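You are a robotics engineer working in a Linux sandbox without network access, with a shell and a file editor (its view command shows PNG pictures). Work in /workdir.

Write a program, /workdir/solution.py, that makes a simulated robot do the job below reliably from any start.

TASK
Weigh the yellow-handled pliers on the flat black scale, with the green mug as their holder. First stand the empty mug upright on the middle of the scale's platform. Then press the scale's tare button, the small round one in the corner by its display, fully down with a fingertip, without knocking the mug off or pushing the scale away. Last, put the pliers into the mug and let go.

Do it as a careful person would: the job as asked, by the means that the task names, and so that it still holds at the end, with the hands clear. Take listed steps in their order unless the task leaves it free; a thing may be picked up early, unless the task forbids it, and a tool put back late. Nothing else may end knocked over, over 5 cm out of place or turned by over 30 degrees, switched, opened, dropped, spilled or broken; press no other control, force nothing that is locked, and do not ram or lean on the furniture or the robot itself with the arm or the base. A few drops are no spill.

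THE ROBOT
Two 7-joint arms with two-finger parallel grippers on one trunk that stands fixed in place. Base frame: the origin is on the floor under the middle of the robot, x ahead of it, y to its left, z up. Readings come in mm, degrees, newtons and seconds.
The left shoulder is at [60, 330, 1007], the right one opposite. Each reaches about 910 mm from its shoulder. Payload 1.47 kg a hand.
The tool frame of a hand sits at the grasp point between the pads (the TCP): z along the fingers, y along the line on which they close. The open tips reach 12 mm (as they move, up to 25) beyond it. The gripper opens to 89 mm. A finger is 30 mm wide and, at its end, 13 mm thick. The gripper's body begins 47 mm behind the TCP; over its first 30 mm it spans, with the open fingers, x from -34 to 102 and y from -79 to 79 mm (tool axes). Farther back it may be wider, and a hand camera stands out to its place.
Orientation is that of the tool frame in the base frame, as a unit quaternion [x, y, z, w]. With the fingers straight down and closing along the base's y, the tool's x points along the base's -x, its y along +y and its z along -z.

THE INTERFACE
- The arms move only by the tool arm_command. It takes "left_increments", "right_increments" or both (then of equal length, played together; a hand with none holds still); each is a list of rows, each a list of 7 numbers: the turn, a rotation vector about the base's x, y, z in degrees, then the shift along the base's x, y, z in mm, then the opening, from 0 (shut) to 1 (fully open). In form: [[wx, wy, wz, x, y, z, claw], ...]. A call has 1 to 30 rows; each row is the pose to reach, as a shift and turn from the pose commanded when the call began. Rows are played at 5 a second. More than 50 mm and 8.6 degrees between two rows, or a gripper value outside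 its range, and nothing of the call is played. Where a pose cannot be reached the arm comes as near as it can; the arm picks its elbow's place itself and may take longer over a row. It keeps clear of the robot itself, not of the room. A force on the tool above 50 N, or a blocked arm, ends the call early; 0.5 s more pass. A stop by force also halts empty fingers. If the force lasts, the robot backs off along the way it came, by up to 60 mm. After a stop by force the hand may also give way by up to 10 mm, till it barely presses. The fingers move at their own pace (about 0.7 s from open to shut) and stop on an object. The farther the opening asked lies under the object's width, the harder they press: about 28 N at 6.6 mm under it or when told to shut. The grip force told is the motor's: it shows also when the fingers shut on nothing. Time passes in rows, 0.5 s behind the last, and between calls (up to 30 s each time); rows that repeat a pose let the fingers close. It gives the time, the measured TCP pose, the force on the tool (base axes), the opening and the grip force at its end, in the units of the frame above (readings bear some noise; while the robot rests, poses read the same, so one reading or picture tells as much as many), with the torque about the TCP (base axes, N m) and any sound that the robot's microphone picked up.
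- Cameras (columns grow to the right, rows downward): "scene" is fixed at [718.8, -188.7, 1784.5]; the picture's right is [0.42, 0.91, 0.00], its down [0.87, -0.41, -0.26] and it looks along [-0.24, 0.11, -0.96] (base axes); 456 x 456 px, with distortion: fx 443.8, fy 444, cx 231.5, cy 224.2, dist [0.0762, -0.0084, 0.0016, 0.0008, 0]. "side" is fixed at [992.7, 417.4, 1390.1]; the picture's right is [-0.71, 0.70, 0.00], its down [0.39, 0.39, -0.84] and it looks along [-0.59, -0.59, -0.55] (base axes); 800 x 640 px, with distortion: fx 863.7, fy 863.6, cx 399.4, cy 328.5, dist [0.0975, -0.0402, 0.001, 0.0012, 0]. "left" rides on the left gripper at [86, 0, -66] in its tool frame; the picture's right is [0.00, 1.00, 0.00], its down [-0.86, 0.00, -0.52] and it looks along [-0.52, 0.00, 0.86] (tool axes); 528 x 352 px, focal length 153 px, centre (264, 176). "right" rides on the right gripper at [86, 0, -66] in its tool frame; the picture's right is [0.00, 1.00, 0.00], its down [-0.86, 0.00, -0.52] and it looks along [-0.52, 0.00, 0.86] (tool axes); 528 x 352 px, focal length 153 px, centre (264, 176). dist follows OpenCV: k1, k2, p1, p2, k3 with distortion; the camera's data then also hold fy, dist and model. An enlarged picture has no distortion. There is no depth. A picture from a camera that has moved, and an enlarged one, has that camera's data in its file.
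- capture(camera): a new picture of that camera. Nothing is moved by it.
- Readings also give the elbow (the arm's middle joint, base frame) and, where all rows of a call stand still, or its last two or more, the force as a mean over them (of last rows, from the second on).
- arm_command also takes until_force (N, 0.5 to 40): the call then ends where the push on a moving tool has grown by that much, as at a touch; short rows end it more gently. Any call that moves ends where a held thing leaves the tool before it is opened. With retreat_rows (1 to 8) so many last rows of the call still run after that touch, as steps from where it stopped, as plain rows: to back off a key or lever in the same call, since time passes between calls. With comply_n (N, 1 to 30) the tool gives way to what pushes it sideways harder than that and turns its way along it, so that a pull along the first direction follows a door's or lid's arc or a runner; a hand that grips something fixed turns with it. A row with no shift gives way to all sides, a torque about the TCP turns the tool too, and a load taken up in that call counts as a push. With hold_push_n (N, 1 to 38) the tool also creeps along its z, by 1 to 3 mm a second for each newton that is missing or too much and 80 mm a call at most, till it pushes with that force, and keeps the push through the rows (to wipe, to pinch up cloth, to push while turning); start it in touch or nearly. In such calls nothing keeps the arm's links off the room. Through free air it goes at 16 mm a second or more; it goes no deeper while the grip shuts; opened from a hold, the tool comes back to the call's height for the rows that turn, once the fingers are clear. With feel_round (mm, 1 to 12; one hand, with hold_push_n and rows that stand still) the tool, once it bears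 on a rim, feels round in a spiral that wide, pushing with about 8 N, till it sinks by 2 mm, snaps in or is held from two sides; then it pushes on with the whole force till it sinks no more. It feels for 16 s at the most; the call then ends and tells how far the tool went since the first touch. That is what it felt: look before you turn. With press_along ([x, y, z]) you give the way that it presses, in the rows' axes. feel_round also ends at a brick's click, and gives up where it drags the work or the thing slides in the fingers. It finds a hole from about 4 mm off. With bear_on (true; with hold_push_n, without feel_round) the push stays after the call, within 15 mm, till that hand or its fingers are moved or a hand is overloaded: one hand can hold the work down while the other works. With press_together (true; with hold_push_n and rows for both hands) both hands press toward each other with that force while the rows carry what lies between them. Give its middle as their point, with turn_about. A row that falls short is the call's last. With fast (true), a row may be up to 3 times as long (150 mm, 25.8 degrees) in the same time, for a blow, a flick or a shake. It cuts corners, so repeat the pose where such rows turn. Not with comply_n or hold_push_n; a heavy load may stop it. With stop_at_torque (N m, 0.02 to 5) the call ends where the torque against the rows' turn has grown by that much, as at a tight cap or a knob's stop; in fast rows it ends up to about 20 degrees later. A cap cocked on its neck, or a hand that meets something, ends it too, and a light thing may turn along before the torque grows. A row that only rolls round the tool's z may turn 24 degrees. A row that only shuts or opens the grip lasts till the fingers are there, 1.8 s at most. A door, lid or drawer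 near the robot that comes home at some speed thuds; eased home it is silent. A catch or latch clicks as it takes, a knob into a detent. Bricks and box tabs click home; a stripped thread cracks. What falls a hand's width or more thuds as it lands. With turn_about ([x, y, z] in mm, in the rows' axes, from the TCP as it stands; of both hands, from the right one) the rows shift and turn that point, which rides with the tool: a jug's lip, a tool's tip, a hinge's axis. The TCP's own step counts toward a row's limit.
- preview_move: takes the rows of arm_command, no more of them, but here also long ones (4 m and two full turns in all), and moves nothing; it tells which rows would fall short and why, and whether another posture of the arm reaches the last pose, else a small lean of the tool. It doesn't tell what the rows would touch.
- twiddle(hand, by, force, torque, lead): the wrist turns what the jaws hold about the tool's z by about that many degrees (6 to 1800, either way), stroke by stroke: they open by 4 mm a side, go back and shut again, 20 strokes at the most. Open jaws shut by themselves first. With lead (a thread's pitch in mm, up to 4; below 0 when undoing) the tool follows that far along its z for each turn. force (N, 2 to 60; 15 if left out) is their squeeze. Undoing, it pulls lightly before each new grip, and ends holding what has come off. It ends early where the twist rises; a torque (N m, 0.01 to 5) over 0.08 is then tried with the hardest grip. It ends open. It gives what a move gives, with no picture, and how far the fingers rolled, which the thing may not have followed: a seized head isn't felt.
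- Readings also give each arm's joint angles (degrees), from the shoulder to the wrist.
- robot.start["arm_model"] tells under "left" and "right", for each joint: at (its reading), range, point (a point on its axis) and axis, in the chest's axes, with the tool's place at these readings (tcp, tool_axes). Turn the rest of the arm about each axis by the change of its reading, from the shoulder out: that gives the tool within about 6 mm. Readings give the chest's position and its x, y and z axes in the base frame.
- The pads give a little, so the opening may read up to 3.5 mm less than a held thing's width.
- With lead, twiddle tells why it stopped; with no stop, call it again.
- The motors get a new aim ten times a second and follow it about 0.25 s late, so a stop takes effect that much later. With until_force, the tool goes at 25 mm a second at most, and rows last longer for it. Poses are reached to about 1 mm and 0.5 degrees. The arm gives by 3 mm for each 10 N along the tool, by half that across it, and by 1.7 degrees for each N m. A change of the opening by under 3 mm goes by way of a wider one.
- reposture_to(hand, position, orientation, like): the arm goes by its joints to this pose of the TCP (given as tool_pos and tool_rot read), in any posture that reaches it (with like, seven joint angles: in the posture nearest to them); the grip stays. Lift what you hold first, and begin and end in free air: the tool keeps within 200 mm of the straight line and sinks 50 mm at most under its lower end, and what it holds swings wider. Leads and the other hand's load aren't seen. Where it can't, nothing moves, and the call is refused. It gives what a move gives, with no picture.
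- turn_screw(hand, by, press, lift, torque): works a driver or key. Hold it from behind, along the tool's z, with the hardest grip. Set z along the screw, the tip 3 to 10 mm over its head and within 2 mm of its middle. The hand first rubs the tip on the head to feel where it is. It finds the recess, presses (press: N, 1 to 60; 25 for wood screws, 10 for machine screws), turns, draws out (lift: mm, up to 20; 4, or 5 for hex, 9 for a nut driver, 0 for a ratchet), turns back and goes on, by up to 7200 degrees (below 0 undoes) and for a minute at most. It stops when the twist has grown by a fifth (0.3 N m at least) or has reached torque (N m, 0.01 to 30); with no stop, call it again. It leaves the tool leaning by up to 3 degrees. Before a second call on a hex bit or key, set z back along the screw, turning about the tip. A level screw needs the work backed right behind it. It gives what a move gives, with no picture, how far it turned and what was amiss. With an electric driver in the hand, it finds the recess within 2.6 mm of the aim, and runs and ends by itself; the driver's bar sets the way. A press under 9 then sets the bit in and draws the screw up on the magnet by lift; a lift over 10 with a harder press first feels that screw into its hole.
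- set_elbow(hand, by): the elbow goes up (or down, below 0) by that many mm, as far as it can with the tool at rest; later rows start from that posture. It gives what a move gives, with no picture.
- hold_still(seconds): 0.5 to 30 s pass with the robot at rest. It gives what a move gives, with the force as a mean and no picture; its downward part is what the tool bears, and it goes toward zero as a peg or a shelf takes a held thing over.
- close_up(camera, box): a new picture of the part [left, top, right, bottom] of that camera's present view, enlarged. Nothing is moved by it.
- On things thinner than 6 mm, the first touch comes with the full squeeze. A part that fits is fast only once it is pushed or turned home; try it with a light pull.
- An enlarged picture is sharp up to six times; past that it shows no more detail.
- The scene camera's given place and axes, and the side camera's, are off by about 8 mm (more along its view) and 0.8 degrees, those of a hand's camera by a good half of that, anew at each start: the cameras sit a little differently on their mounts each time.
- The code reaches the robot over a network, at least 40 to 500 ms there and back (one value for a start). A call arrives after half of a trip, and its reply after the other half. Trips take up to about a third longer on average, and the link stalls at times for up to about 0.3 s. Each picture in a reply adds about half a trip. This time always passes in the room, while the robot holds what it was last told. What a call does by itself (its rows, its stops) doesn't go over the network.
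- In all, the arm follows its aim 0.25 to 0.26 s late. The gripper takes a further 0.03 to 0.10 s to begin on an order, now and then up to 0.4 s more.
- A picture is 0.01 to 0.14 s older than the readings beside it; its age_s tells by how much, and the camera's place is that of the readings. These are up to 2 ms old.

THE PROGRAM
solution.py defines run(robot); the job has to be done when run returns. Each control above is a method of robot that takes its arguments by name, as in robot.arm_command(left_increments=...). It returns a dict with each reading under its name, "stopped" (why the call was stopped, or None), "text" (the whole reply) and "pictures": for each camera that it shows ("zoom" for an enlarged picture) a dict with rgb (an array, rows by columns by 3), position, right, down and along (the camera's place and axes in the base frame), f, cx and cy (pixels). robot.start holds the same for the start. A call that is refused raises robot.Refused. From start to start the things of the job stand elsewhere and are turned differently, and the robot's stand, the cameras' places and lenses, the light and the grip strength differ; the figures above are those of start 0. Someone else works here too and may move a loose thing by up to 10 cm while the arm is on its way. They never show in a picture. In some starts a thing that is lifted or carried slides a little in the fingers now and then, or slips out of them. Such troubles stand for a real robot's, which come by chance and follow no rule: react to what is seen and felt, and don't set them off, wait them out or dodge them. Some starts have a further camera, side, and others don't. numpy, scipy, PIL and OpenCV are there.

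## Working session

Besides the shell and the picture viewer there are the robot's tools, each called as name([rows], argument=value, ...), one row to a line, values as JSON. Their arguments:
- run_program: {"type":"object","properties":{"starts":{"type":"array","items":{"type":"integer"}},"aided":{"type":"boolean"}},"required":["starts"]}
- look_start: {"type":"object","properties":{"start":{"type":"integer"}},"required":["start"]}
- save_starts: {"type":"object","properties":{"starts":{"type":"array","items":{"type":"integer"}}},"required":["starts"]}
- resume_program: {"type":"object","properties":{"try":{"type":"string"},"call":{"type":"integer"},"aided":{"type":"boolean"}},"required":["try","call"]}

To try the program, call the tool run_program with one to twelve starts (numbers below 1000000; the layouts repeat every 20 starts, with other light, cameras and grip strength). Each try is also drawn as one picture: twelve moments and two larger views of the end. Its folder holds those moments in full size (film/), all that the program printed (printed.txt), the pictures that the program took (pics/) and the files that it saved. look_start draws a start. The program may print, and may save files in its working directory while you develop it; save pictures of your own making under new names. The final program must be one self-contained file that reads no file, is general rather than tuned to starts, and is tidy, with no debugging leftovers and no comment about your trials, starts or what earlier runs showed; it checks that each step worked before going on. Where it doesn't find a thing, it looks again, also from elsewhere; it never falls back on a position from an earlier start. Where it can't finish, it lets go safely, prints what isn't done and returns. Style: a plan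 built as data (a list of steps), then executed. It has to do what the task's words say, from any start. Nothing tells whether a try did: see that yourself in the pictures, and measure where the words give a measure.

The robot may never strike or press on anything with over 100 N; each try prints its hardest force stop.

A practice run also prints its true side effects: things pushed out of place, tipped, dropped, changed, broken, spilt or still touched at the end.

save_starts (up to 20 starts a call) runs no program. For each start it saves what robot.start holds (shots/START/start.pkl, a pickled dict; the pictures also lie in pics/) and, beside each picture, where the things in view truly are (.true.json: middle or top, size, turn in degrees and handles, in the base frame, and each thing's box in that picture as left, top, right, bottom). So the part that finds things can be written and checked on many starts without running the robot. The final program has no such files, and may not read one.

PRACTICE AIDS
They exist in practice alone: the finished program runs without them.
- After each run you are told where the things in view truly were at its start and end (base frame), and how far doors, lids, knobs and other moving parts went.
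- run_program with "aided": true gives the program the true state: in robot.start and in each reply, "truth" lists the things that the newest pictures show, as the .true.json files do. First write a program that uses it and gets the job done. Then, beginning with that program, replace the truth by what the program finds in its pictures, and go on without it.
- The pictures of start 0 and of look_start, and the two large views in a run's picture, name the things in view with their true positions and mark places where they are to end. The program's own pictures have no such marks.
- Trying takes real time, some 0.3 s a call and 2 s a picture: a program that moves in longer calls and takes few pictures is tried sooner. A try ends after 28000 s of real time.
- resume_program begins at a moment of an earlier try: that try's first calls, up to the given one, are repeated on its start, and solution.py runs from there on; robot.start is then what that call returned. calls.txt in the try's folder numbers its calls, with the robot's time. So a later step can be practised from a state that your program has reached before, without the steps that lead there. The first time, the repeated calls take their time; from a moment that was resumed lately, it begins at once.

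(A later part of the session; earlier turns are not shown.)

```bash
cd /workdir && cat src/c_shapes.py
```

```text
# ---------------------------------------------------------------- the things' shapes
#
# A shape gives its edges as an eye (in the thing's own frame) sees them: rows of point, direction and
# channel. Looking from the eye along an edge's direction, the channel is higher on the left.
# It lies within `size` of its `middle`, rests with its origin `rest` above a surface, and counts as seen
# when a share of `enough` of its edges shows.

def polyline(corners, channel, spacing=3.0):
    rows = []
    for a, b in zip(np.array(corners[:-1], float), np.array(corners[1:], float)):
        count = max(1, round(np.linalg.norm(b - a) / spacing))
        rows += [[*(a + (b - a) * (i + 0.5) / count), *unit(b - a), channel] for i in range(count)]
    return np.array(rows)


def ring(radius, height, channel, count=60):
    """A level circle, anticlockwise from above."""
    angles = np.arange(count) * 360 / count
    return np.column_stack([radius * heading(angles) + height * UP, heading(angles + 90), [channel] * count])


def backwards(edges):
    return edges * [1, 1, 1, -1, -1, -1, 1]


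def prism_outline(top, bottom, eye):
    """Where the two anticlockwise rims of a prism form its outline, with the prism on the left."""
    parts = []
    for rim, end_seen, way in ((top, eye[2] > top[0, 2], 1), (bottom, eye[2] < bottom[0, 2], -1)):
        wall_seen = (np.cross(rim[:, 3:6], UP) * (eye - rim[:, :3])).sum(1) > 0
        part = rim[wall_seen != end_seen]
        parts.append(part if (way > 0) == end_seen else backwards(part))
    return np.vstack(parts)


class Mug:
    """Origin in the middle of the rim, z along the axis, x toward the handle."""

    name = "mug"
    RADIUS, HEIGHT, DEPTH = 39.6, 95.0, 87.0
    middle, size, enough = (0, 0, -HEIGHT / 2), 75, 0.18
    rest, yaw_step, gapes = HEIGHT, 60, (0,)
    HANDLE = polyline([(41, 0, -14), (50, 0, -12), (61, 0, -14), (69, 0, -24), (71, 0, -38), (69, 0, -52),
                       (61, 0, -66), (50, 0, -76), (41, 0, -80)], GREEN, 5)
    GLAZE = backwards(ring(37.7, 0, GREEN))
    RIMS = ring(RADIUS, -1, GREEN), ring(RADIUS - 1.5, 1 - HEIGHT, GREEN)

    def body_edges(self, eye):
        parts = [prism_outline(*self.RIMS, eye)] + [self.GLAZE] * int(eye[2] > 5)
        if np.hypot(*eye[:2]) > self.RADIUS:
            spread = np.degrees(np.arccos(self.RADIUS / np.hypot(*eye[:2])))
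            slope = np.hypot(*eye[:2]) / np.linalg.norm(eye + self.HEIGHT / 2 * UP)
            for side in (1, -1):
                spot = self.RADIUS * heading(bearing(eye) + side * spread)
                parts.append(polyline([spot - 88 * UP, spot - 4 * UP][::side], GREEN, 4 / slope))
        return np.vstack(parts)

    def covers(self, points, eye):
        """Which points lie in line with the mug's body."""
        ways = unit(points - eye)
        samples = points[:, None] + np.arange(-150, 150, 3)[:, None] * ways[:, None]
        return ((np.hypot(samples[..., 0], samples[..., 1]) < self.RADIUS + 2)
                & (np.abs(samples[..., 2] + self.HEIGHT / 2) < self.HEIGHT / 2 + 2)).any(1)

    def edges(self, eye, gape=0.0):
        handle = np.vstack([self.HANDLE, backwards(self.HANDLE)])
        across = unit(np.cross(handle[:, 3:6], eye - handle[:, :3]))
        handle[:, :3] += across * (5 + 2.3 * across[:, 1:2] ** 2)
        return np.vstack([self.body_edges(eye), handle[~self.covers(handle[:, :3], eye)]])


class Scale:
    """Origin in the middle of the top, y from the display toward the platform."""

    name = "scale"
    middle, size, enough = (0, 0, 0), 135, 0.3
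    rest, yaw_step, gapes = 18.0, 4, (0,)
    HALF_SIZE, CORNER = np.array([84.5, 109.5]), 20.0
    PLATFORM = np.array([0.0, 18.0, 0.0])
    BUTTON = np.array([55.0, -86.0, 3.0])
    DISPLAY, DISPLAY_HALF_SIZE = np.array([0.0, -86.0, 0.5]), np.array([30.0, 12.0, 0.0])

    def __init__(self):
        corners = [(1, 1), (-1, 1), (-1, -1), (1, -1), (1, 1)]
        outline = [np.r_[(self.HALF_SIZE - self.CORNER) * corner, 0] + self.CORNER * heading(90 * i + angle)
                   for i, corner in enumerate(corners) for angle in range(0, 91, 30)][:17]
        self.rims = [polyline([point - depth * UP for point in outline], LIGHT, 6) for depth in (2, 5)]
        self.display = polyline([self.DISPLAY + self.DISPLAY_HALF_SIZE * (*corner, 0) for corner in corners], LIGHT)

    def edges(self, eye, gape=0.0):
        return np.vstack([backwards(prism_outline(*self.rims, eye)), self.display])


class Pliers:
    """Origin in the pivot, x toward the ends of the handles; `gape` is the angle by which they stand open."""

    name = "pliers"
    middle, size, enough = (50, 0, 0), 85, 0.3
    rest, yaw_step, gapes = 8.5, 5, (0, 10, 22)
    NOSE, GUARDS, WIDEST, END = -30.0, 26.0, 90.0, 133.0
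    HALF = np.vstack([
        polyline([(23, 2.5, 4), (36, 5, 2), (48, 8, 0), (60, 11.2, 0), (75, 14.5, 0), (88, 15.6, 0), (100, 15, 0),
                  (110, 13.3, 0), (126, 10.5, 0), (133, 10.5, 0), (133.5, 20.5, 0), (125, 23.5, 1),
                  (118, 19.5, 7), (110, 20, 7.5), (100, 21.5, 7.5), (90, 22, 7.5), (80, 21.5, 7.5), (70, 20, 7.5),
                  (60, 17.5, 7.5), (49, 16, 7), (41, 20, 2), (37, 18.5, 4), (27, 28, 4), (22, 27, 4),
                  (24, 16, 4), (23, 2.5, 4)], ORANGE, 4),
        polyline([(42, 20.5, 0), (50, 24.5, 0), (60, 28, 0), (70, 30.3, 0), (80, 31.7, 0), (90, 32, 0),
                  (100, 31.3, 0), (110, 29.3, 0), (118, 26.7, 0), (124, 24, 0)], LIGHT, 4),
        polyline([(5, 10, 0), (22, 13.5, 0)], LIGHT, 4),
        polyline([(-6.5, -11.3, 0), (-18, -11.3, 0), (-30, -3.5, 0), (-30, 0, 0)], LIGHT, 4)])

    def edges(self, eye, gape=0.0):
        swing = turn(gape / 2 * UP).T
        half = np.column_stack([self.HALF[:, :3] @ swing, self.HALF[:, 3:6] @ swing, self.HALF[:, 6]])
        both = np.vstack([half, backwards(half * [1, -1, 1, 1, -1, 1, 1])])
        return both if eye[2] > 0 else both * [1, -1, -1, 1, -1, -1, 1]


MUG, SCALE, PLIERS = Mug(), Scale(), Pliers()


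# ---------------------------------------------------------------- fitting shapes to pictures

CLEAR_STEP = np.array([0.35, 0.14, 0.3])
RESTING, FREE = np.array([1, 1, 0, 0, 0, 1, 1]), np.ones(7)


@dataclass
class Thing:
    """A shape at a pose; `support` is the share of its edges that the last pictures bore out."""

    shape: object
    origin: np.ndarray
    axes: np.ndarray
    gape: float = 0.0
    support: float = 0.0

    def point(self, local):
        return self.origin + np.asarray(local) @ self.axes.T

    def local(self, point):
        return (point - self.origin) @ self.axes

    @property
    def middle(self):
        return self.point(self.shape.middle)

    @property
    def yaw(self):
        return bearing(self.axes[:, 0])

    @property
    def tilt(self):
        return np.degrees(np.arccos(np.clip(self.axes[2, 2], -1, 1)))

    def moved(self, step):
        """After a shift, a turn about the origin and a change of gape."""
        return Thing(self.shape, self.origin + step[:3], turn(step[3:6]) @ self.axes,
                     float(np.clip(self.gape + step[6], 0, 30)))

    def edges(self, view):
        """Points, the directions across the line of sight in which the channel falls, and the channels."""
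        edges = self.shape.edges(self.local(view.eye), self.gape)
        points = self.point(edges[:, :3])
        return points, unit(np.cross(edges[:, 3:6] @ self.axes.T, view.eye - points)), edges[:, 6].astype(int)


def seek_edges(thing, view, reach):
    """For the thing's edges: how each answers to a step of the pose, how far off it shows, and how clearly."""
    points, across, channel = thing.edges(view)
    pixel = np.linalg.norm(thing.origin - view.eye) / view.focal[0]
    width = max(2, round(1.1 * pixel / 0.3))
    offsets = np.arange(-round(reach / 0.3) - width, round(reach / 0.3) + width + 1) * 0.3
    values, inside = view.sample(points[:, None] + offsets[:, None] * across[:, None])
    rows = np.arange(len(points))
    profile = values[rows, :, channel] / CLEAR_STEP[channel, None]
    fall, offsets = profile[:, :-2 * width] - profile[:, 2 * width:], offsets[width:-width]
    fall[:, 1:-1] *= (fall[:, 1:-1] >= fall[:, :-2]) & (fall[:, 1:-1] >= fall[:, 2:])
    best = 1 + (np.minimum(fall, 2 + 0.1 * fall) * np.exp(-0.5 * (offsets / reach) ** 2))[:, 1:-1].argmax(1)
    swing = np.radians(np.cross(points - thing.origin, across))
    halves = np.where(rows < len(rows) / 2, 0.5, -0.5) * (thing.shape is PLIERS)
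    response = np.column_stack([across, swing, halves * (swing @ thing.axes[:, 2]) * np.sign(thing.local(view.eye)[2])])
    return response, offsets[best], np.clip(2 * fall[rows, best] - 1, 0, 1) * inside.all(1)


def refine(thing, views, freedom=RESTING, reaches=(8, 6, 4, 3, 2.5, 2.5)):
    """Move the thing, within its freedom, until its edges lie on those in the pictures."""
    for reach in reaches:
        response, offset, strength = zip(*[seek_edges(thing, view, reach) for view in views])
        counts = [len(part) for part in offset]
        response, offset, strength = np.vstack(response) * freedom, np.concatenate(offset), np.concatenate(strength)
        step = np.zeros(7)
        for tolerance in (reach, reach / 2, reach / 3, reach / 4):
            weighted = response.T * strength / (1 + ((offset - response @ step) / tolerance) ** 2) ** 2
            step = np.linalg.solve(weighted @ response + 0.05 * np.eye(7), weighted @ offset)
        thing = thing.moved(step)
    borne_out = np.split(strength * (np.abs(offset - response @ step) < 1.3), np.cumsum(counts)[:-1])
    thing.support = np.sqrt(np.mean([part.mean() ** 2 for part in borne_out]))
    return thing


def edge_field(view, grid):
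    """On the grid: for each channel the direction in which it falls, of length near 1 at a clear edge."""
    values, inside = view.sample(grid)
    values = cv2.GaussianBlur(values, (0, 0), 0.9)
    fall = np.stack([-0.4 * cv2.Sobel(values, -1, 1, 0), -0.4 * cv2.Sobel(values, -1, 0, 1)], -1) / CLEAR_STEP[:, None]
    fall /= np.sqrt((fall ** 2).sum(-1, keepdims=True) + 0.5)
    return (fall * inside[..., None, None]).astype(np.float32)


def search(guesses, view, reach, step):
    """Slide the guesses (all with one origin) over their level plane; the three best fits that lie apart."""
    centre, margin = guesses[0].origin, round(150 / step)
    grid = level_grid(centre, step * (round(reach / step) + margin), step)
    field = np.ascontiguousarray(np.moveaxis(edge_field(view, grid), (2, 3), (0, 1)))
    size = len(grid) - 2 * margin
    scores = np.zeros((len(guesses), size, size), np.float32)
    for guess, score in zip(guesses, scores):
        points, across, channel = (part[::round(step / 3)] for part in guess.edges(view))
        spots = view.eye + (points - view.eye) * (centre[2] - view.eye[2]) / (points[:, 2:] - view.eye[2])
        cells = np.rint((spots - centre)[:, :2] / step).astype(int) + margin
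        weights = (unit(across[:, :2]) / len(points)).tolist()
        for (column, row), (x, y), c in zip(np.clip(cells, 0, 2 * margin), weights, channel):
            part = field[c, :, row:row + size, column:column + size]
            score += x * part[0] + y * part[1]
    fits = []
    for _ in range(3):
        index, row, column = np.unravel_index(scores.argmax(), scores.shape)
        fits.append(replace(guesses[index], origin=grid[row + margin, column + margin], support=scores.max()))
        apart = round(reach / step / 6)
        scores[:, max(0, row - apart):row + apart + 1, max(0, column - apart):column + apart + 1] = -1
    return fits


def resting_guesses(shape, centre, coarseness=1):
    """The shape resting on a level surface at `centre`, turned every way."""
    return [Thing(shape, centre + shape.rest * UP, turn(yaw * UP), gape)
            for yaw in range(0, 360, shape.yaw_step * coarseness) for gape in shape.gapes[::coarseness]]


def turn_handle(mug, views):
    """The mug turned about its axis to where its handle shows."""
    def greenness(angle):
        turned, total = mug.moved(np.r_[0, 0, 0, angle * mug.axes[:, 2], 0]), 0
        for view in views:
            free = ~MUG.covers(MUG.HANDLE[:, :3], turned.local(view.eye))
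            values, inside = view.sample(turned.point(MUG.HANDLE[None, :, :3]))
            green = values[0, :, GREEN] - view.usual[GREEN]
            total += (np.clip(green, 0, 0.35) - 0.1) @ (free & inside[0])
        return total

    return mug.moved(np.r_[0, 0, 0, max(range(0, 360, 4), key=greenness) * mug.axes[:, 2], 0])


def find_resting(shape, views, centre, reach):
    """The best fit of a shape that rests on a level surface, at centre's height and within reach of it."""
    fits = []
    for view in views:
        for guess in search(resting_guesses(shape, centre), view, reach, 3):
            guess = refine(guess, views)
            fits.append(refine(turn_handle(guess, views), views, reaches=(4, 3, 2.5)) if shape is MUG else guess)
    return max(fits, key=lambda thing: thing.support)


def read_display(scale, view):
    """What the display shows: "zero" (one digit), "load" (three), or None where it can't be made out."""
    x, y = np.meshgrid(np.arange(-27, 27.5, 0.5), np.arange(-4, 8.5, 0.5))
    values, inside = view.sample(scale.point(SCALE.DISPLAY + np.stack([x, y, np.zeros_like(x)], -1)))
    ink = values[..., LIGHT] < np.percentile(values[..., LIGHT], 85) - 0.4
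    left, figure, sign, right = (ink[(low < x) & (x < high)].mean()
                                 for low, high in ((-25, -18), (-15, -4), (4, 15), (18, 25)))
    if inside.all() and 0.2 < figure < 0.85:
        if max(left, right) < 0.03 and 0.2 < sign < 0.85:
            return "zero"
        if 0.15 < min(left, right) and max(left, right) < 0.85:
            return "load"
    return None


def yellow_above(mug, views, radius, low, high):
    """The volume (cm3) in this part of the space over the mug's rim that looks yellow in every view."""
    points = np.vstack([level_grid(height * UP, radius, 3).reshape(1, -1, 3) for height in range(low, high, 3)])
    yellow = np.hypot(points[..., 0], points[..., 1]) < radius
    for view in views:
        values, inside = view.sample(mug.point(points))
        yellow &= (values[..., ORANGE] - view.usual[ORANGE] > 0.4) | ~inside
    return yellow.sum() * 0.3 ** 3
```

```bash
cd /workdir && cat src/d_robot.py src/e_plan.py
```

```text
# ---------------------------------------------------------------- the robot
#
# A pose is [x, y, z, yaw, pitch]. The fingers close along a level line, the hand's camera stands out
# toward `yaw`, and `pitch` leans the fingers that way from straight down.

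CAMERAS = ("scene", "left", "right")
FULL_GAP = 89.0


def tool_axes(yaw, pitch):
    x, z = heading(yaw) * cos(pitch) + UP * sin(pitch), heading(yaw) * sin(pitch) - UP * cos(pitch)
    return np.column_stack([x, heading(yaw - 90), z])


def shifted(pose, shift):
    return pose + np.r_[shift, 0, 0]


def at_height(pose, height):
    return shifted(pose, (height - pose[2]) * UP)


def backed(pose, distance):
    return shifted(pose, -distance * tool_axes(*pose[3:])[:, 2])


def fingertip(gap):
    """How far the fingers reach beyond the TCP at this gap."""
    return np.sqrt(55 ** 2 - (gap / 2 - 9) ** 2) - 30.5


class Arm:
    """One arm: `aim` is the pose last commanded, `trail` the way it has come since its fingers last moved."""

    WRIST_BEHIND, WRIST_ASIDE, SPAN = 247.0, 76.0, 649.0

    def __init__(self, rig, name):
        self.rig, self.name = rig, name
        self.side = 1 if name == "left" else -1
        start = rig.robot.start
        self.shoulder = start["chest position"] + np.dot(start["arm_model"][name]["point"][1], start["chest axes"])
        self.aim = np.r_[self.position, self.radial(self.position), 0]
        self.opening = 1.0
        self.trail = []

    def read(self, key):
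        return self.rig.readings[f"{self.name}_{key}"]

    @property
    def position(self):
        return np.array(self.read("tool_pos"))

    @property
    def axes(self):
        return Rotation.from_quat(self.read("tool_rot")).as_matrix()

    @property
    def pose(self):
        pitch = np.degrees(np.arctan2(self.axes[2, 0], -self.axes[2, 2]))
        return np.r_[self.position, wrap(bearing(self.axes[:, 1]) + 90, self.aim[3]), pitch]

    def radial(self, point):
        return bearing(point[:2] - self.shoulder[:2])

    def slack(self, pose):
        """How far the pose lies within the ring that the arm works well in."""
        along = tool_axes(*pose[3:])[:, 2]
        wrist = pose[:3] - self.WRIST_BEHIND * along - self.shoulder
        stretch = np.hypot(wrist @ along, np.linalg.norm(np.cross(wrist, along)) - self.WRIST_ASIDE)
        return min(self.SPAN - stretch, np.hypot(*wrist[:2]) - 200)

    def is_at(self, pose, tolerance=6.0):
        return np.linalg.norm(self.position - pose[:3]) < tolerance and np.abs(self.pose - pose)[3:].max() < 3

    def command(self, rows, **options):
        return self.rig.call("arm_command", **{f"{self.name}_increments": rows}, **options)

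    def swing(self, pose):
        """Go by the joints, through free air, into the elbow-up posture."""
        radial = self.radial(pose)
        self.rig.call("reposture_to", hand=self.name, position=pose[:3].tolist(),
                      orientation=Rotation.from_matrix(tool_axes(*pose[3:])).as_quat().tolist(),
                      like=[-self.side * radial, 30, 0, 90, 0, 60 - pose[4], self.side * (pose[3] - radial)])
        self.aim = pose
        if not self.is_at(pose):
            self.aim = self.pose
            raise Trouble(f"the {self.name} arm didn't get where it was sent")

    def move(self, pose, pace=30.0, guard=None):
        """Go straight there at `pace` mm a row, or until the push has grown by `guard`; False if stopped."""
        self.trail.append(self.aim)
        way = pose - self.aim
        count = 1 + int(max(np.linalg.norm(way[:3]) / pace, np.hypot(*way[3:]) / 6))
        for part in np.array_split(np.linspace(self.aim, pose, count + 1)[1:], 1 + count // 29):
            back = tool_axes(*self.aim[3:]).T
            rows = [[*Rotation.from_matrix(tool_axes(*aim[3:]) @ back).as_rotvec(degrees=True),
                     *(aim - self.aim)[:3], self.opening] for aim in [*part, part[-1]]]
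            reply = self.command(rows, **({"until_force": guard} if guard else {}))
            self.aim = part[-1]
            if reply["stopped"]:
                self.aim = self.pose
                return False
        return True

    def go(self, pose, pace=30.0, guard=None):
        """Move there, making up for what the arm stays behind its aim; it mustn't meet anything."""
        for tolerance in (2.5, 6):
            if not self.move(pose, pace, guard):
                raise Trouble(f"the {self.name} arm stopped: {self.rig.readings['stopped']}")
            if self.is_at(pose, tolerance):
                return
            self.aim = self.pose
        raise Trouble(f"the {self.name} arm fell short")

    def grip(self, gap):
        self.opening = gap / FULL_GAP
        self.command([[0, 0, 0, 0, 0, 0, self.opening]] * 2)
        self.trail = []

    def push(self):
        """The mean upward force on the tool."""
        self.rig.call("hold_still", seconds=1)
        return self.read("mean force")[2]

    @property
    def is_gripping(self):
        return self.read("finger_gap") > self.opening * FULL_GAP + 3 and self.read("finger_force") > 8


class Rig:
    """The robot with its arms, its newest readings and the errors of its cameras' mounts."""

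    def __init__(self, robot):
        self.robot = robot
        self.readings = dict(robot.start)
        self.arms = {name: Arm(self, name) for name in ("left", "right")}
        self.errors = {camera: np.zeros(6) for camera in CAMERAS}
        self.first_views = {camera: View(camera, robot.start["pictures"][camera], np.zeros(6)) for camera in CAMERAS}
        self.first_frames = {name: (arm.position, arm.axes) for name, arm in self.arms.items()}

    def call(self, control, **arguments):
        try:
            reply = getattr(self.robot, control)(**arguments)
        except self.robot.Refused as refusal:
            raise Trouble(f"{control} was refused: {refusal}") from refusal
        self.readings.update(reply)
        return reply

    def other(self, arm):
        return self.arms["left" if arm.name == "right" else "right"]

    def look(self, camera, centre, radius):
        """A new picture, enlarged to what lies within `radius` of `centre`."""
        lens = self.first_views[camera]
        if camera in self.arms:
            position, axes = self.first_frames[camera]
            centre = position + axes @ ((centre - self.arms[camera].position) @ self.arms[camera].axes)
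        across = unit(np.cross(centre - lens.eye, lens.axes.T[:2]))
        corners = np.clip(lens.project(centre + radius * np.vstack([across, -across])), 0, lens.size)
        steps = np.gcd(*lens.size)
        step = lens.size // steps
        size = step * int(np.clip(np.ceil(np.ptp(corners, axis=0) / step).max(), np.ceil(steps / 6), steps))
        corner = np.clip((corners.min(0) + corners.max(0) - size) // 2, 0, lens.size - size).astype(int)
        reply = self.call("close_up", camera=camera, box=[*corner.tolist(), *(corner + size).tolist()])
        return View(camera, reply["pictures"]["zoom"], self.errors[camera])


# ---------------------------------------------------------------- choosing how to hold things

FINGER_BOX = np.array([[-15, 37, -47], [15, 79, 16]])
PALM_BOX = np.array([[-34, 0, -200], [102, 90, -47]])
UPRIGHT_PITCH = 75.0


def clearance(points, pose, *boxes):
    """The least distance from the points to these parts of the hand."""
    local = (points - pose[:3]) @ tool_axes(*pose[3:])
    local[:, 1] = np.abs(local[:, 1])
    return min(np.linalg.norm(local - np.clip(local, *box), axis=1).min() for box in boxes)


def in_hand(thing, pose):
    """The thing's pose in the tool's frame."""
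    axes = tool_axes(*pose[3:])
    return replace(thing, origin=(thing.origin - pose[:3]) @ axes, axes=axes.T @ thing.axes)


def carried(held, pose):
    """Where a held thing is with the hand at this pose."""
    axes = tool_axes(*pose[3:])
    return replace(held, origin=pose[:3] + axes @ held.origin, axes=axes @ held.axes)


def bringing(held, point, target, yaw, pitch):
    """The pose that brings this point of a held thing to the target."""
    return np.r_[target - tool_axes(yaw, pitch) @ held.point(point), yaw, pitch]


def best_of(options, what):
    options = list(options)
    if not options:
        raise Trouble(f"the arms have no way to {what}")
    return max(options, key=lambda option: option[0])[1:]


def mug_grasps(arms, mug):
    """Rated ways to hold the mug across its body, clear of its handle: (rating, arm, pose)."""
    rim, handle = mug.point(MUG.RIMS[0][::3, :3]), mug.point(MUG.HANDLE[:, :3])
    for arm, swing in itertools.product(arms, range(-90, 91, 5)):
        yaw = arm.radial(mug.origin) + swing
        if abs(heading(yaw + 90) @ mug.axes[:, 2]) > sin(6):
            continue
        for pitch, depth, short in itertools.product(range(0, 65, 5), (8, 13, 18, 24), (0, 4)):
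            pose = np.r_[mug.point((0, 0, -depth)) - short * heading(yaw), yaw, pitch]
            slack = arm.slack(pose)
            if slack > 3 and clearance(rim, pose, PALM_BOX) > 5:
                room = clearance(handle, pose, FINGER_BOX, PALM_BOX) - 7
                if room > 3:
                    yield (min(room, 15) + 0.4 * min(slack, 40) + 0.6 * min(depth, 20) - 0.4 * short
                           - 0.05 * pitch - 0.03 * abs(swing)), arm, pose


def mug_placings(arm, held, scale):
    """Rated poses that stand the held mug on the platform, its handle away from the button: (rating, pose)."""
    platform = scale.point(SCALE.PLATFORM)
    pitch = np.degrees(np.arctan2(held.axes[0, 2], -held.axes[2, 2]))
    for swing in range(-80, 81, 5):
        pose = bringing(held, (0, 0, -MUG.HEIGHT), platform, arm.radial(platform) + swing, pitch)
        apart = abs(wrap(carried(held, pose).yaw - bearing(scale.point(SCALE.BUTTON) - platform)))
        if apart > 50 and arm.slack(pose) > 5:
            yield 0.5 * min(arm.slack(pose), 40) - 0.1 * abs(swing) - 0.1 * abs(pose[3] - arm.pose[3]), pose


def insertions(arm, mug):
    """Rated yaws from which this arm can hold the pliers upright over the mug: (rating, yaw)."""
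    for swing in range(-90, 91, 10):
        pose = np.r_[mug.origin + 90 * UP, arm.radial(mug.origin) + swing, UPRIGHT_PITCH]
        if arm.slack(pose) > 10:
            yield 0.3 * min(arm.slack(pose), 80) - 0.3 * abs(swing), pose[3]


def clutter(view, points):
    """The share of these points at which the picture doesn't look like the plain surface."""
    values, inside = view.sample(points[None])
    return ((np.abs(values[0] - view.usual) > [0.9, 0.25, 0.4]).any(1) & inside[0]).mean()


def pliers_width(pliers, along):
    """The pliers' width where fingers at this distance from the pivot meet them."""
    outline = PLIERS.edges(UP, pliers.gape)
    return 2 * outline[np.abs(outline[:, 0] - along) < 15, 1].max()


def pliers_grasps(arms, pliers, mug, view):
    """Rated ways to hold the pliers across their handles, camera toward the ends: (rating, arm, pose, gap)."""
    obstacle = mug.point(np.vstack([MUG.RIMS[0][:, :3], MUG.RIMS[1][:, :3], MUG.HANDLE[:, :3]]))
    for arm, along, lean in itertools.product(arms, (85, 75, 65, 100, 110), (0, 15, -15, 30, -30)):
        width = pliers_width(pliers, along)
        gap = min(width + 14, FULL_GAP)
        height = fingertip(width - 4) * cos(lean) + 15 * abs(sin(lean)) + 3 - PLIERS.rest
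        pitch = lean + np.degrees(np.arcsin(pliers.axes[2, 0]))
        pose = np.r_[pliers.point((along - height * np.tan(np.radians(lean)), 0, height)),
                     wrap(pliers.yaw, arm.radial(pliers.origin)), pitch]
        slack = min(arm.slack(pose), arm.slack(backed(pose, 110)))
        ratings = [rating for rating, _ in insertions(arm, mug)]
        if ratings and slack > 3 and gap > width + 6 and clearance(obstacle, pose, FINGER_BOX, PALM_BOX) > 10:
            footprints = pliers.point([(along + x, side * (gap / 2 + y), 0) for x in range(-18, 19, 4)
                                       for y in range(2, 23, 4) for side in (1, -1)])
            yield (max(ratings) + 0.3 * min(slack, 40) - 0.2 * abs(along - 85) - 0.5 * abs(lean)
                   - 100 * clutter(view, footprints)), arm, pose, gap


def turning_places(arm, start, mug, yaw):
    """Rated poses beside the mug, well in from the bench's near edge, to turn the pliers upright at."""
    for radius, aside in itertools.product((230, 280, 330, 400), range(-40, 41, 10)):
        spot = mug.origin + radius * heading(bearing(start[:3] - mug.origin) + aside)
        pose = np.r_[spot[:2], start[2], yaw, start[4]]
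        if arm.slack(pose) > 10:
            yield np.hypot(*spot[:2]) - 0.7 * radius, pose
```

```bash
cd /workdir && cat src/f_job.py; cat dev/hook.py; cat dev/tr.sh; cat dev/v.py
```

```text
# ---------------------------------------------------------------- what is known of the job

class Job:
    """The bench, the things as they were last seen, the newest pictures, and the arm that is at work."""

    SEARCH_REACH = 480
    FREE_HEIGHT = 235

    def __init__(self, robot):
        self.rig = Rig(robot)
        self.centre = None
        self.misfit = np.inf
        self.things = {}
        self.views = []
        self.arm = None
        self.held = None
        self.tared = False

    def stations(self, arm):
        """Poses from which this hand overlooks the bench; the last is where it waits."""
        inward, outward = (arm.radial(self.centre) + arm.side * aside for aside in (12, 35))
        near = np.r_[(arm.shoulder + 520 * heading(inward))[:2], self.centre[2] + self.FREE_HEIGHT]
        away = np.r_[(arm.shoulder + 420 * heading(outward))[:2], near[2] + 80]
        return [np.r_[near, inward - arm.side * 100, 0], np.r_[near, inward, 45],
                np.r_[away, wrap(bearing(self.centre - away), outward), 52]]

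    def hover(self, pose):
        """The nearest pose above this one that is clear of all on the bench and within the arm's reach."""
        pose = at_height(pose, max(pose[2], self.centre[2] + self.FREE_HEIGHT))
        options = [shifted(pose, shift * heading(self.arm.radial(pose))) for shift in range(-200, 101, 10)]
        return max(options, key=lambda option: 10 * min(self.arm.slack(option), 15) - level_distance(option, pose))

    def look_at(self, thing, cameras, margin=25):
        self.views = [self.rig.look(camera, thing.middle, thing.shape.size + margin) for camera in cameras]

    def surfaces(self, thing):
        """The heights on which a thing may rest about this place; one view alone can't tell them apart."""
        scale = self.things.get(SCALE)
        if len(self.views) == 1 or thing.shape is SCALE or not scale:
            return [thing.origin[2] - thing.shape.rest]
        return [self.centre[2]] + [scale.origin[2]] * int(level_distance(thing.origin, scale.origin) < 250)

    def recognise(self, thing, reach=25):
        """The thing as the newest pictures show it, within reach of this pose; None if it isn't there."""
        kept = refine(thing, self.views)
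        fits = [find_resting(thing.shape, self.views, np.r_[thing.origin[:2], height], reach)
                for height in self.surfaces(thing)]
        seen = max([kept, *fits], key=lambda fit: fit.support + 0.06 * (fit is kept))
        if seen.support < thing.shape.enough:
            return None
        self.things[thing.shape] = seen
        return seen

    def sight(self, thing, cameras=CAMERAS, reach=25):
        self.look_at(thing, cameras, reach)
        return self.recognise(thing, reach)

    def sight_on_bench(self, shape):
        """Search all that the cameras overlook from where they are."""
        guesses = resting_guesses(shape, self.centre, coarseness=2)
        places = [place for camera in CAMERAS for place in
                  search(guesses, self.rig.look(camera, self.centre, self.SEARCH_REACH), self.SEARCH_REACH, 5)]
        places.sort(key=lambda place: -place.support)
        return next(filter(None, (self.sight(place, reach=50) for place in places[:4])), None)

    def find(self, shape):
        """Look for a thing where it was, then all over the bench, then from other places."""
        seen = shape in self.things and self.sight(self.things[shape]) or self.sight_on_bench(shape)
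        for arm in self.rig.arms.values():
            for station in self.stations(arm) if not seen else ():
                arm.swing(station)
                seen = seen or self.sight_on_bench(shape)
        if not seen:
            self.things.pop(shape, None)
            raise Trouble(f"can't find the {shape.name}")
        return seen

    def confirm(self, shape, cameras):
        """The thing as it is now; it must still be about where it was last seen."""
        seen = self.sight(self.things[shape], cameras)
        if not seen:
            raise Trouble(f"can't see the {shape.name} at the expected place")
        return seen

    def approach(self, shape, pose, distances):
        """Close in on a grasp in stages, following the thing with the hand's camera."""
        thing, arm = self.things[shape], self.arm
        arm.swing(self.hover(backed(pose, distances[0])))
        arm.go(backed(pose, distances[0]))
        for distance in [*distances[1:], 0, None]:
            seen = self.confirm(shape, [arm.name])
            if max(level_distance(seen.middle, thing.middle), level_distance(seen.origin, thing.origin)) > 8:
                raise Trouble(f"the {shape.name} moved")
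            if distance is not None:
                arm.go(backed(shifted(pose, seen.middle - thing.middle), distance), pace=8, guard=5)

    def lift(self, shape, gap, height):
        """Grip, lift to this height and make sure that the thing came along."""
        self.arm.grip(gap)
        self.held = in_hand(self.things[shape], self.arm.pose)
        self.arm.go(at_height(self.arm.aim, height), pace=8)
        self.check_load()

    def check_load(self):
        if not self.arm.is_gripping or self.arm.push() > -1:
            raise Trouble(f"the hand doesn't hold the {self.held.shape.name}")

    def check_seat(self):
        """See how the held thing sits in the fingers now."""
        self.check_load()
        thing = carried(self.held, self.arm.pose)
        self.look_at(thing, self.rig.arms)
        seen = refine(thing, self.views, FREE, reaches=(12, 9, 6, 4, 3, 2.5, 2.5))
        if seen.support < thing.shape.enough:
            raise Trouble(f"can't see how the hand holds the {thing.shape.name}")
        self.held = in_hand(seen, self.arm.pose)

    def let_go(self):
        self.arm.grip(FULL_GAP)
        self.things.pop(self.held.shape, None)
        self.held = None

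    def clear_hand(self):
        """Put back what the working hand still holds, and take the hand up and out of the way."""
        arm = self.arm
        if not arm:
            return
        if self.held and arm.is_gripping:
            for pose in arm.trail[::-1]:
                arm.move(pose, pace=15, guard=8)
        if self.held:
            self.let_go()
        if arm.position[2] < self.centre[2] + self.FREE_HEIGHT - 10:
            arm.move(backed(arm.aim, 70), pace=15)
            arm.move(self.hover(arm.aim))
        if arm.opening < 1:
            arm.grip(FULL_GAP)
        arm.swing(self.stations(arm)[-1])
        self.arm = None


# ---------------------------------------------------------------- the steps

def find_bench(job):
    """The bench's height, from its grain in the first pictures, ahead of the hands."""
    hands = np.mean([arm.position for arm in job.rig.arms.values()], axis=0)
    ahead = hands + 250 * heading(bearing(hands))
    shoulder = job.rig.arms["left"].shoulder[2]
    pairs = match_texture(job.rig.first_views.values(), np.r_[ahead[:2], shoulder - 250], 450)
    if not pairs:
        raise Trouble("can't make out the bench")
    job.centre = np.r_[ahead[:2], commonest_height(pairs, np.arange(shoulder - 500, shoulder, 5))]


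def calibrate(job):
    """Look at the bench from several sides and adjust the cameras until they agree."""
    views = []
    for arm in job.rig.arms.values():
        views.append(job.rig.look(arm.name, job.centre, 250))
        for station in job.stations(arm):
            arm.swing(station)
            views.append(job.rig.look(arm.name, job.centre, 220))
    views.append(job.rig.look("scene", job.centre, 280))
    pairs = match_texture(views, job.centre, 350)
    if {view.camera for pair in pairs for view in pair[::2]} != set(CAMERAS):
        raise Trouble("the cameras share too little of the bench")
    job.rig.errors, job.centre[2], job.misfit = adjust_cameras(pairs, job.centre[2])


def cameras_agree(job):
    return job.misfit < 1.5


def pick_mug(job):
    scale, mug = job.things.get(SCALE) or job.find(SCALE), job.find(MUG)
    job.tared = False
    job.arm, pose = best_of(mug_grasps(job.rig.arms.values(), mug), "hold the mug")
    job.approach(MUG, pose, distances=(110, 70, 35))
    job.lift(MUG, 45, pose[2] + scale.origin[2] + 14 - (mug.origin[2] - MUG.HEIGHT))


def place_mug(job):
    arm = job.arm
    for _ in range(4):
        pose, = best_of(mug_placings(arm, job.held, job.things[SCALE]), "stand the mug on the scale")
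        if arm.is_at(shifted(pose, 14 * UP)):
            break
        arm.go(shifted(pose, 14 * UP), pace=20, guard=6)
        job.check_seat()
        job.confirm(SCALE, CAMERAS)
    arm.move(shifted(pose, -8 * UP), pace=1.5, guard=4)
    if arm.position[2] > pose[2] + 5:
        raise Trouble("the mug didn't get down to the platform")
    job.let_go()


def off_middle(mug, scale):
    """How far the mug's foot is from the middle of the platform."""
    return np.linalg.norm(scale.local(mug.point((0, 0, -MUG.HEIGHT))) - SCALE.PLATFORM)


def mug_stands(job):
    scale = job.find(SCALE)
    mug = job.recognise(job.things.get(MUG) or Thing(MUG, scale.point(SCALE.PLATFORM + MUG.rest * UP), np.eye(3)))
    return bool(mug) and off_middle(mug, scale) < (16 if job.tared else 8) and mug.tilt < 5


def press_tare(job):
    def over_button(arm, scale, height):
        button = scale.point(SCALE.BUTTON)
        yaw = wrap(bearing(button - job.things[MUG].origin), arm.radial(button))
        return np.r_[button + (fingertip(0) + height) * UP, yaw, 0]

    scale = job.things[SCALE]
    arm, = best_of([(min(arm.slack(over_button(arm, scale, 110)), 100)
                     - 0.1 * abs(over_button(arm, scale, 0)[3] - arm.radial(scale.origin)), arm)
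                    for arm in job.rig.arms.values()], "press the button")
    job.arm = arm
    arm.swing(job.hover(over_button(arm, scale, 0)))
    arm.grip(0)
    arm.go(over_button(arm, scale, 110))
    for height in (50, 8):
        scale = job.confirm(SCALE, [arm.name])
        arm.go(over_button(arm, scale, height), guard=6)
    arm.move(over_button(arm, scale, -6), pace=1, guard=4)
    arm.command([[0, 0, 0, 0, 0, 0, 0]] * 10, hold_push_n=10)
    push, pressed = arm.push(), arm.pose
    arm.go(over_button(arm, scale, 110))
    arm.grip(FULL_GAP)
    display = read_display(job.confirm(SCALE, [arm.name]), job.views[0])
    job.tared = display == "zero"
    print("push", push, pressed, display)


def scale_is_tared(job):
    return job.tared


def pick_pliers(job):
    pliers = job.find(PLIERS)
    job.arm, pose, gap = best_of(pliers_grasps(job.rig.arms.values(), pliers, job.things[MUG], job.views[0]),
                                 "hold the pliers")
    job.arm.grip(gap)
    job.approach(PLIERS, pose, distances=(110, 65, 28))
    job.lift(PLIERS, 30, pose[2] + 75)


def carry_pliers(job):
    arm, mug = job.arm, job.things[MUG]
    yaw, = best_of(insertions(arm, mug), "reach over the mug")
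    beside, = best_of(turning_places(arm, arm.aim, mug, yaw), "turn the pliers upright")
    arm.go(beside, pace=20)
    over = bringing(job.held, (PLIERS.GUARDS, 0, 0), mug.origin + 80 * UP, yaw, UPRIGHT_PITCH)
    arm.go(np.r_[beside[:2], over[2:]], pace=20)
    arm.go(over, pace=20)


def lower_pliers(job):
    arm = job.arm
    for _ in range(3):
        job.check_seat()
        mug = job.confirm(MUG, ["scene", job.rig.other(arm).name])
        over = bringing(job.held, (PLIERS.GUARDS, 0, 0), mug.origin + 80 * UP, *arm.aim[3:])
        arm.go(over)
        nose = carried(job.held, over).point((PLIERS.NOSE, 0, 0))
        bottom = shifted(over, (mug.origin[2] - MUG.DEPTH - nose[2]) * UP)
        arm.move(shifted(bottom, -5 * UP), pace=4.5, guard=4)
        if arm.position[2] < bottom[2] + 15:
            job.let_go()
            return
        arm.go(over)
    raise Trouble("the pliers don't go into the mug")


def pliers_are_in(job):
    """Their handles come out of the mug's mouth and stand above it, and the scale shows their weight."""
    scale, mug = job.things[SCALE], job.things[MUG]
    job.views = [job.rig.look(camera, mug.origin, 170) for camera in CAMERAS]
    displays = [read_display(scale, view) for view in job.views]
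    print(displays, yellow_above(mug, job.views, 33, -15, 3), yellow_above(mug, job.views, 85, 30, 75))
    return ("zero" not in displays
            and min(yellow_above(mug, job.views, 33, -15, 3), yellow_above(mug, job.views, 85, 30, 75)) > 0.3)


@dataclass
class Step:
    goal: str
    actions: list
    check: object
    tries: int


PLAN = [
    Step("survey the bench", [find_bench, calibrate], cameras_agree, tries=2),
    Step("stand the mug on the middle of the platform", [pick_mug, place_mug], mug_stands, tries=8),
    Step("press the tare button", [press_tare], scale_is_tared, tries=4),
    Step("put the pliers into the mug", [pick_pliers, carry_pliers, lower_pliers], pliers_are_in, tries=8),
]


def attempt(job, goal, *actions):
    """Do the actions in turn; the last one's result, or None after trouble."""
    try:
        return [action(job) for action in actions][-1]
    except Trouble as trouble:
        print(f"{goal}: {trouble}")
        return None


def run(robot):
    """Take the steps in their order; after each, go back to the first whose goal doesn't hold."""
    job, index = Job(robot), 0
    tries_left = [step.tries for step in PLAN]
    while index < len(PLAN) and tries_left[index]:
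        tries_left[index] -= 1
        attempt(job, PLAN[index].goal, *PLAN[index].actions)
        attempt(job, "clear the hands", Job.clear_hand)
        index = next((i for i, step in enumerate(PLAN[:index + 1]) if not attempt(job, step.goal, step.check)), index + 1)
    print("Not done: " + "; ".join(step.goal for step in PLAN[index:]) if PLAN[index:] else "Done.")


# ================================================================ DEV HOOKS
import pickle, sys, time, traceback
np.set_printoptions(precision=1, suppress=True, linewidth=200)
LOG, TRUTH, LINES, SPENT = [], {}, [], {}
def note(*a):
    LINES.append(' '.join(str(x) for x in a))
_print = print
def print(*a):
    _print(*a); note('PRINT', *a)
def _truth(r):
    t = r.get('truth') or []
    if isinstance(t, dict): t = t['things']
    for x in t: TRUTH[x['name']] = x
def _true(shape):
    T = TRUTH
    try:
        if shape is MUG:
            t = T['mug']; c = np.array(t['centre']) - 18.7 * heading(t['yaw']); c[2] = t['foot_top_z'][1]; return c, t['yaw'], t['tilt']
        if shape is SCALE:
            t = T['kitchen scale pan']; return np.array(t['top']) - turn(t['yaw'] * UP) @ Scale.PLATFORM, t['yaw'], 0
        t = T['pliers']; a = t['yaw']; c = np.array(t['centre']) - 51.2 * heading(a) - 9.1 * heading(a + 90); c[2] = t['foot_top_z'][0] + 8.5; return c, a, t['tilt']
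    except KeyError: return None
def _cmp(th):
    s = '%s %s yaw %.0f tilt %.0f gape %.0f s %.2f' % (th.shape.name, th.origin, th.yaw, th.tilt, th.gape, th.support)
    t = _true(th.shape)
    if t: s += '  ERR %s a %.0f ttilt %s' % (th.origin - t[0], wrap(th.yaw - t[1]), t[2])
    return s
def _stack():
    return '/'.join(f.name for f in traceback.extract_stack()[:-2] if f.filename == __file__ or 'solution' in f.filename if not f.name.startswith('_') and f.name not in ('run', 'attempt', 'command', 'move', '<genexpr>', '<listcomp>', '<module>'))
_call = Rig.call
def _Call(self, control, **k):
    t0 = time.time(); r = _call(self, control, **k); _truth(r); SPENT[control] = SPENT.get(control, 0) + time.time() - t0
    if control == 'close_up':
        LOG.append(dict(cam=k['camera'], tag=_stack(), pic=r['pictures']['zoom'], truth=dict(TRUTH), time=self.readings['time'], fits=[],
                        state={q: v for q, v in self.readings.items() if q not in ('pictures', 'text', 'truth', 'arm_model')}))
    elif control != 'hold_still':
        a = self.arms[k.get('hand') or ('left' if 'left_increments' in k else 'right')]
        extra = [(q, r[q]) for q in r if q not in self.robot.start and 'joints allow' not in q and 'stopped' not in q and 'mean' not in q]
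        note('  %6.1f' % r['time'], a.name[0], _stack(), a.pose, 'q', np.array(a.read('joint angles')).astype(int), 'E', np.array(a.read('elbow')).astype(int), 'F', a.read('ft_force'), 'gap', a.read('finger_gap'), a.read('finger_force'), (r['stopped'] or '')[:100], extra or '')
    else:
        note('   still', [(r.get(n + '_mean force'), r.get(n + '_moment')) for n in self.arms])
    return r
Rig.call = _Call
def _fit(views, th):
    for l in LOG[-len(views):]: l['fits'].append((th.shape.name, th.origin, th.axes, th.gape, th.support))
_sight = Job.recognise
def _Sight(self, thing, *a, **k):
    r = _sight(self, thing, *a, **k)
    note('SEE', len(LOG) - len(self.views), [v.camera[0] for v in self.views], _cmp(r) if r else 'NONE ' + thing.shape.name)
    if r: _fit(self.views, r)
    return r
Job.recognise = _Sight
_seat = Job.check_seat
def _Seat(self):
    before = self.held; _seat(self); th = carried(self.held, self.arm.pose); _fit(self.views, th)
    note('SEAT', len(LOG) - len(self.views), _cmp(th), 'shift', self.held.origin - before.origin, 'turn', Rotation.from_matrix(self.held.axes @ before.axes.T).as_rotvec(degrees=True))
Job.check_seat = _Seat
_init = Job.__init__
JOBS = []
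def _Init(self, robot):
    _init(self, robot); JOBS.append(self); _truth(robot.start)
Job.__init__ = _Init
_run = run
def run(robot):
    t0 = time.time()
    try: _run(robot)
    except Exception:
        note(traceback.format_exc()); _print(traceback.format_exc()[-900:])
    j = JOBS[-1]
    note('bench', j.centre, 'misfit', getattr(j, 'misfit', None), j.rig.errors)
    _print('t=%.0f pics=%d real=%.0f' % (j.rig.readings['time'], len(LOG), time.time() - t0), {k: round(v) for k, v in SPENT.items()})
    for l in LOG:
        l['pic'] = dict(l['pic']); l['pic']['rgb'] = cv2.imencode('.jpg', l['pic']['rgb'], [cv2.IMWRITE_JPEG_QUALITY, 97, cv2.IMWRITE_JPEG_SAMPLING_FACTOR, cv2.IMWRITE_JPEG_SAMPLING_FACTOR_444])[1]
    LOG[-1].update(errors=j.rig.errors, bench=j.centre[2])
    pickle.dump(LOG, open('log.pkl', 'wb')); open('trace.txt', 'w').write('\n'.join(LINES) + '\n')
#!/bin/sh
# run, before, after
grep -v still runs/$1/trace.txt | sed -E 's/ q \[[^]]*\]//; s/ E \[[^]]*\]//; s/stopped in row [0-9]+ \([a-z ]+\)://; s/the force on the tool changed by as much.*/TOUCH/; s/ +/ /g; s/; the commanded.*//' | grep -B${2:-4} -A${3:-3} -E "${4:-PRINT (stand|put|press|clear|survey)}" | cut -c1-190
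exec(open('/workdir/dev/common.py').read())
run=sys.argv[1]; L=load(run); ncol=int(sys.argv[2]); H=int(sys.argv[3]); S={'mug':MUG,'scale':SCALE,'pliers':PLIERS}
idx=[]
for a in sys.argv[4:]:
    idx+=list(range(*map(int,a.split(':')))) if ':' in a else [int(a)]
ims=[]
for i in idx:
    l=L[i]; im=draw(l['view'],*[Thing(S[f[0]],*f[1:]) for f in l.get('fits',[])])
    cv2.putText(im,f"{i} {l['cam']} {l['tag'][:40]}",(3,16),0,.6,(0,255,255),2); ims.append(im)
tile(ims,ncol,H)
```

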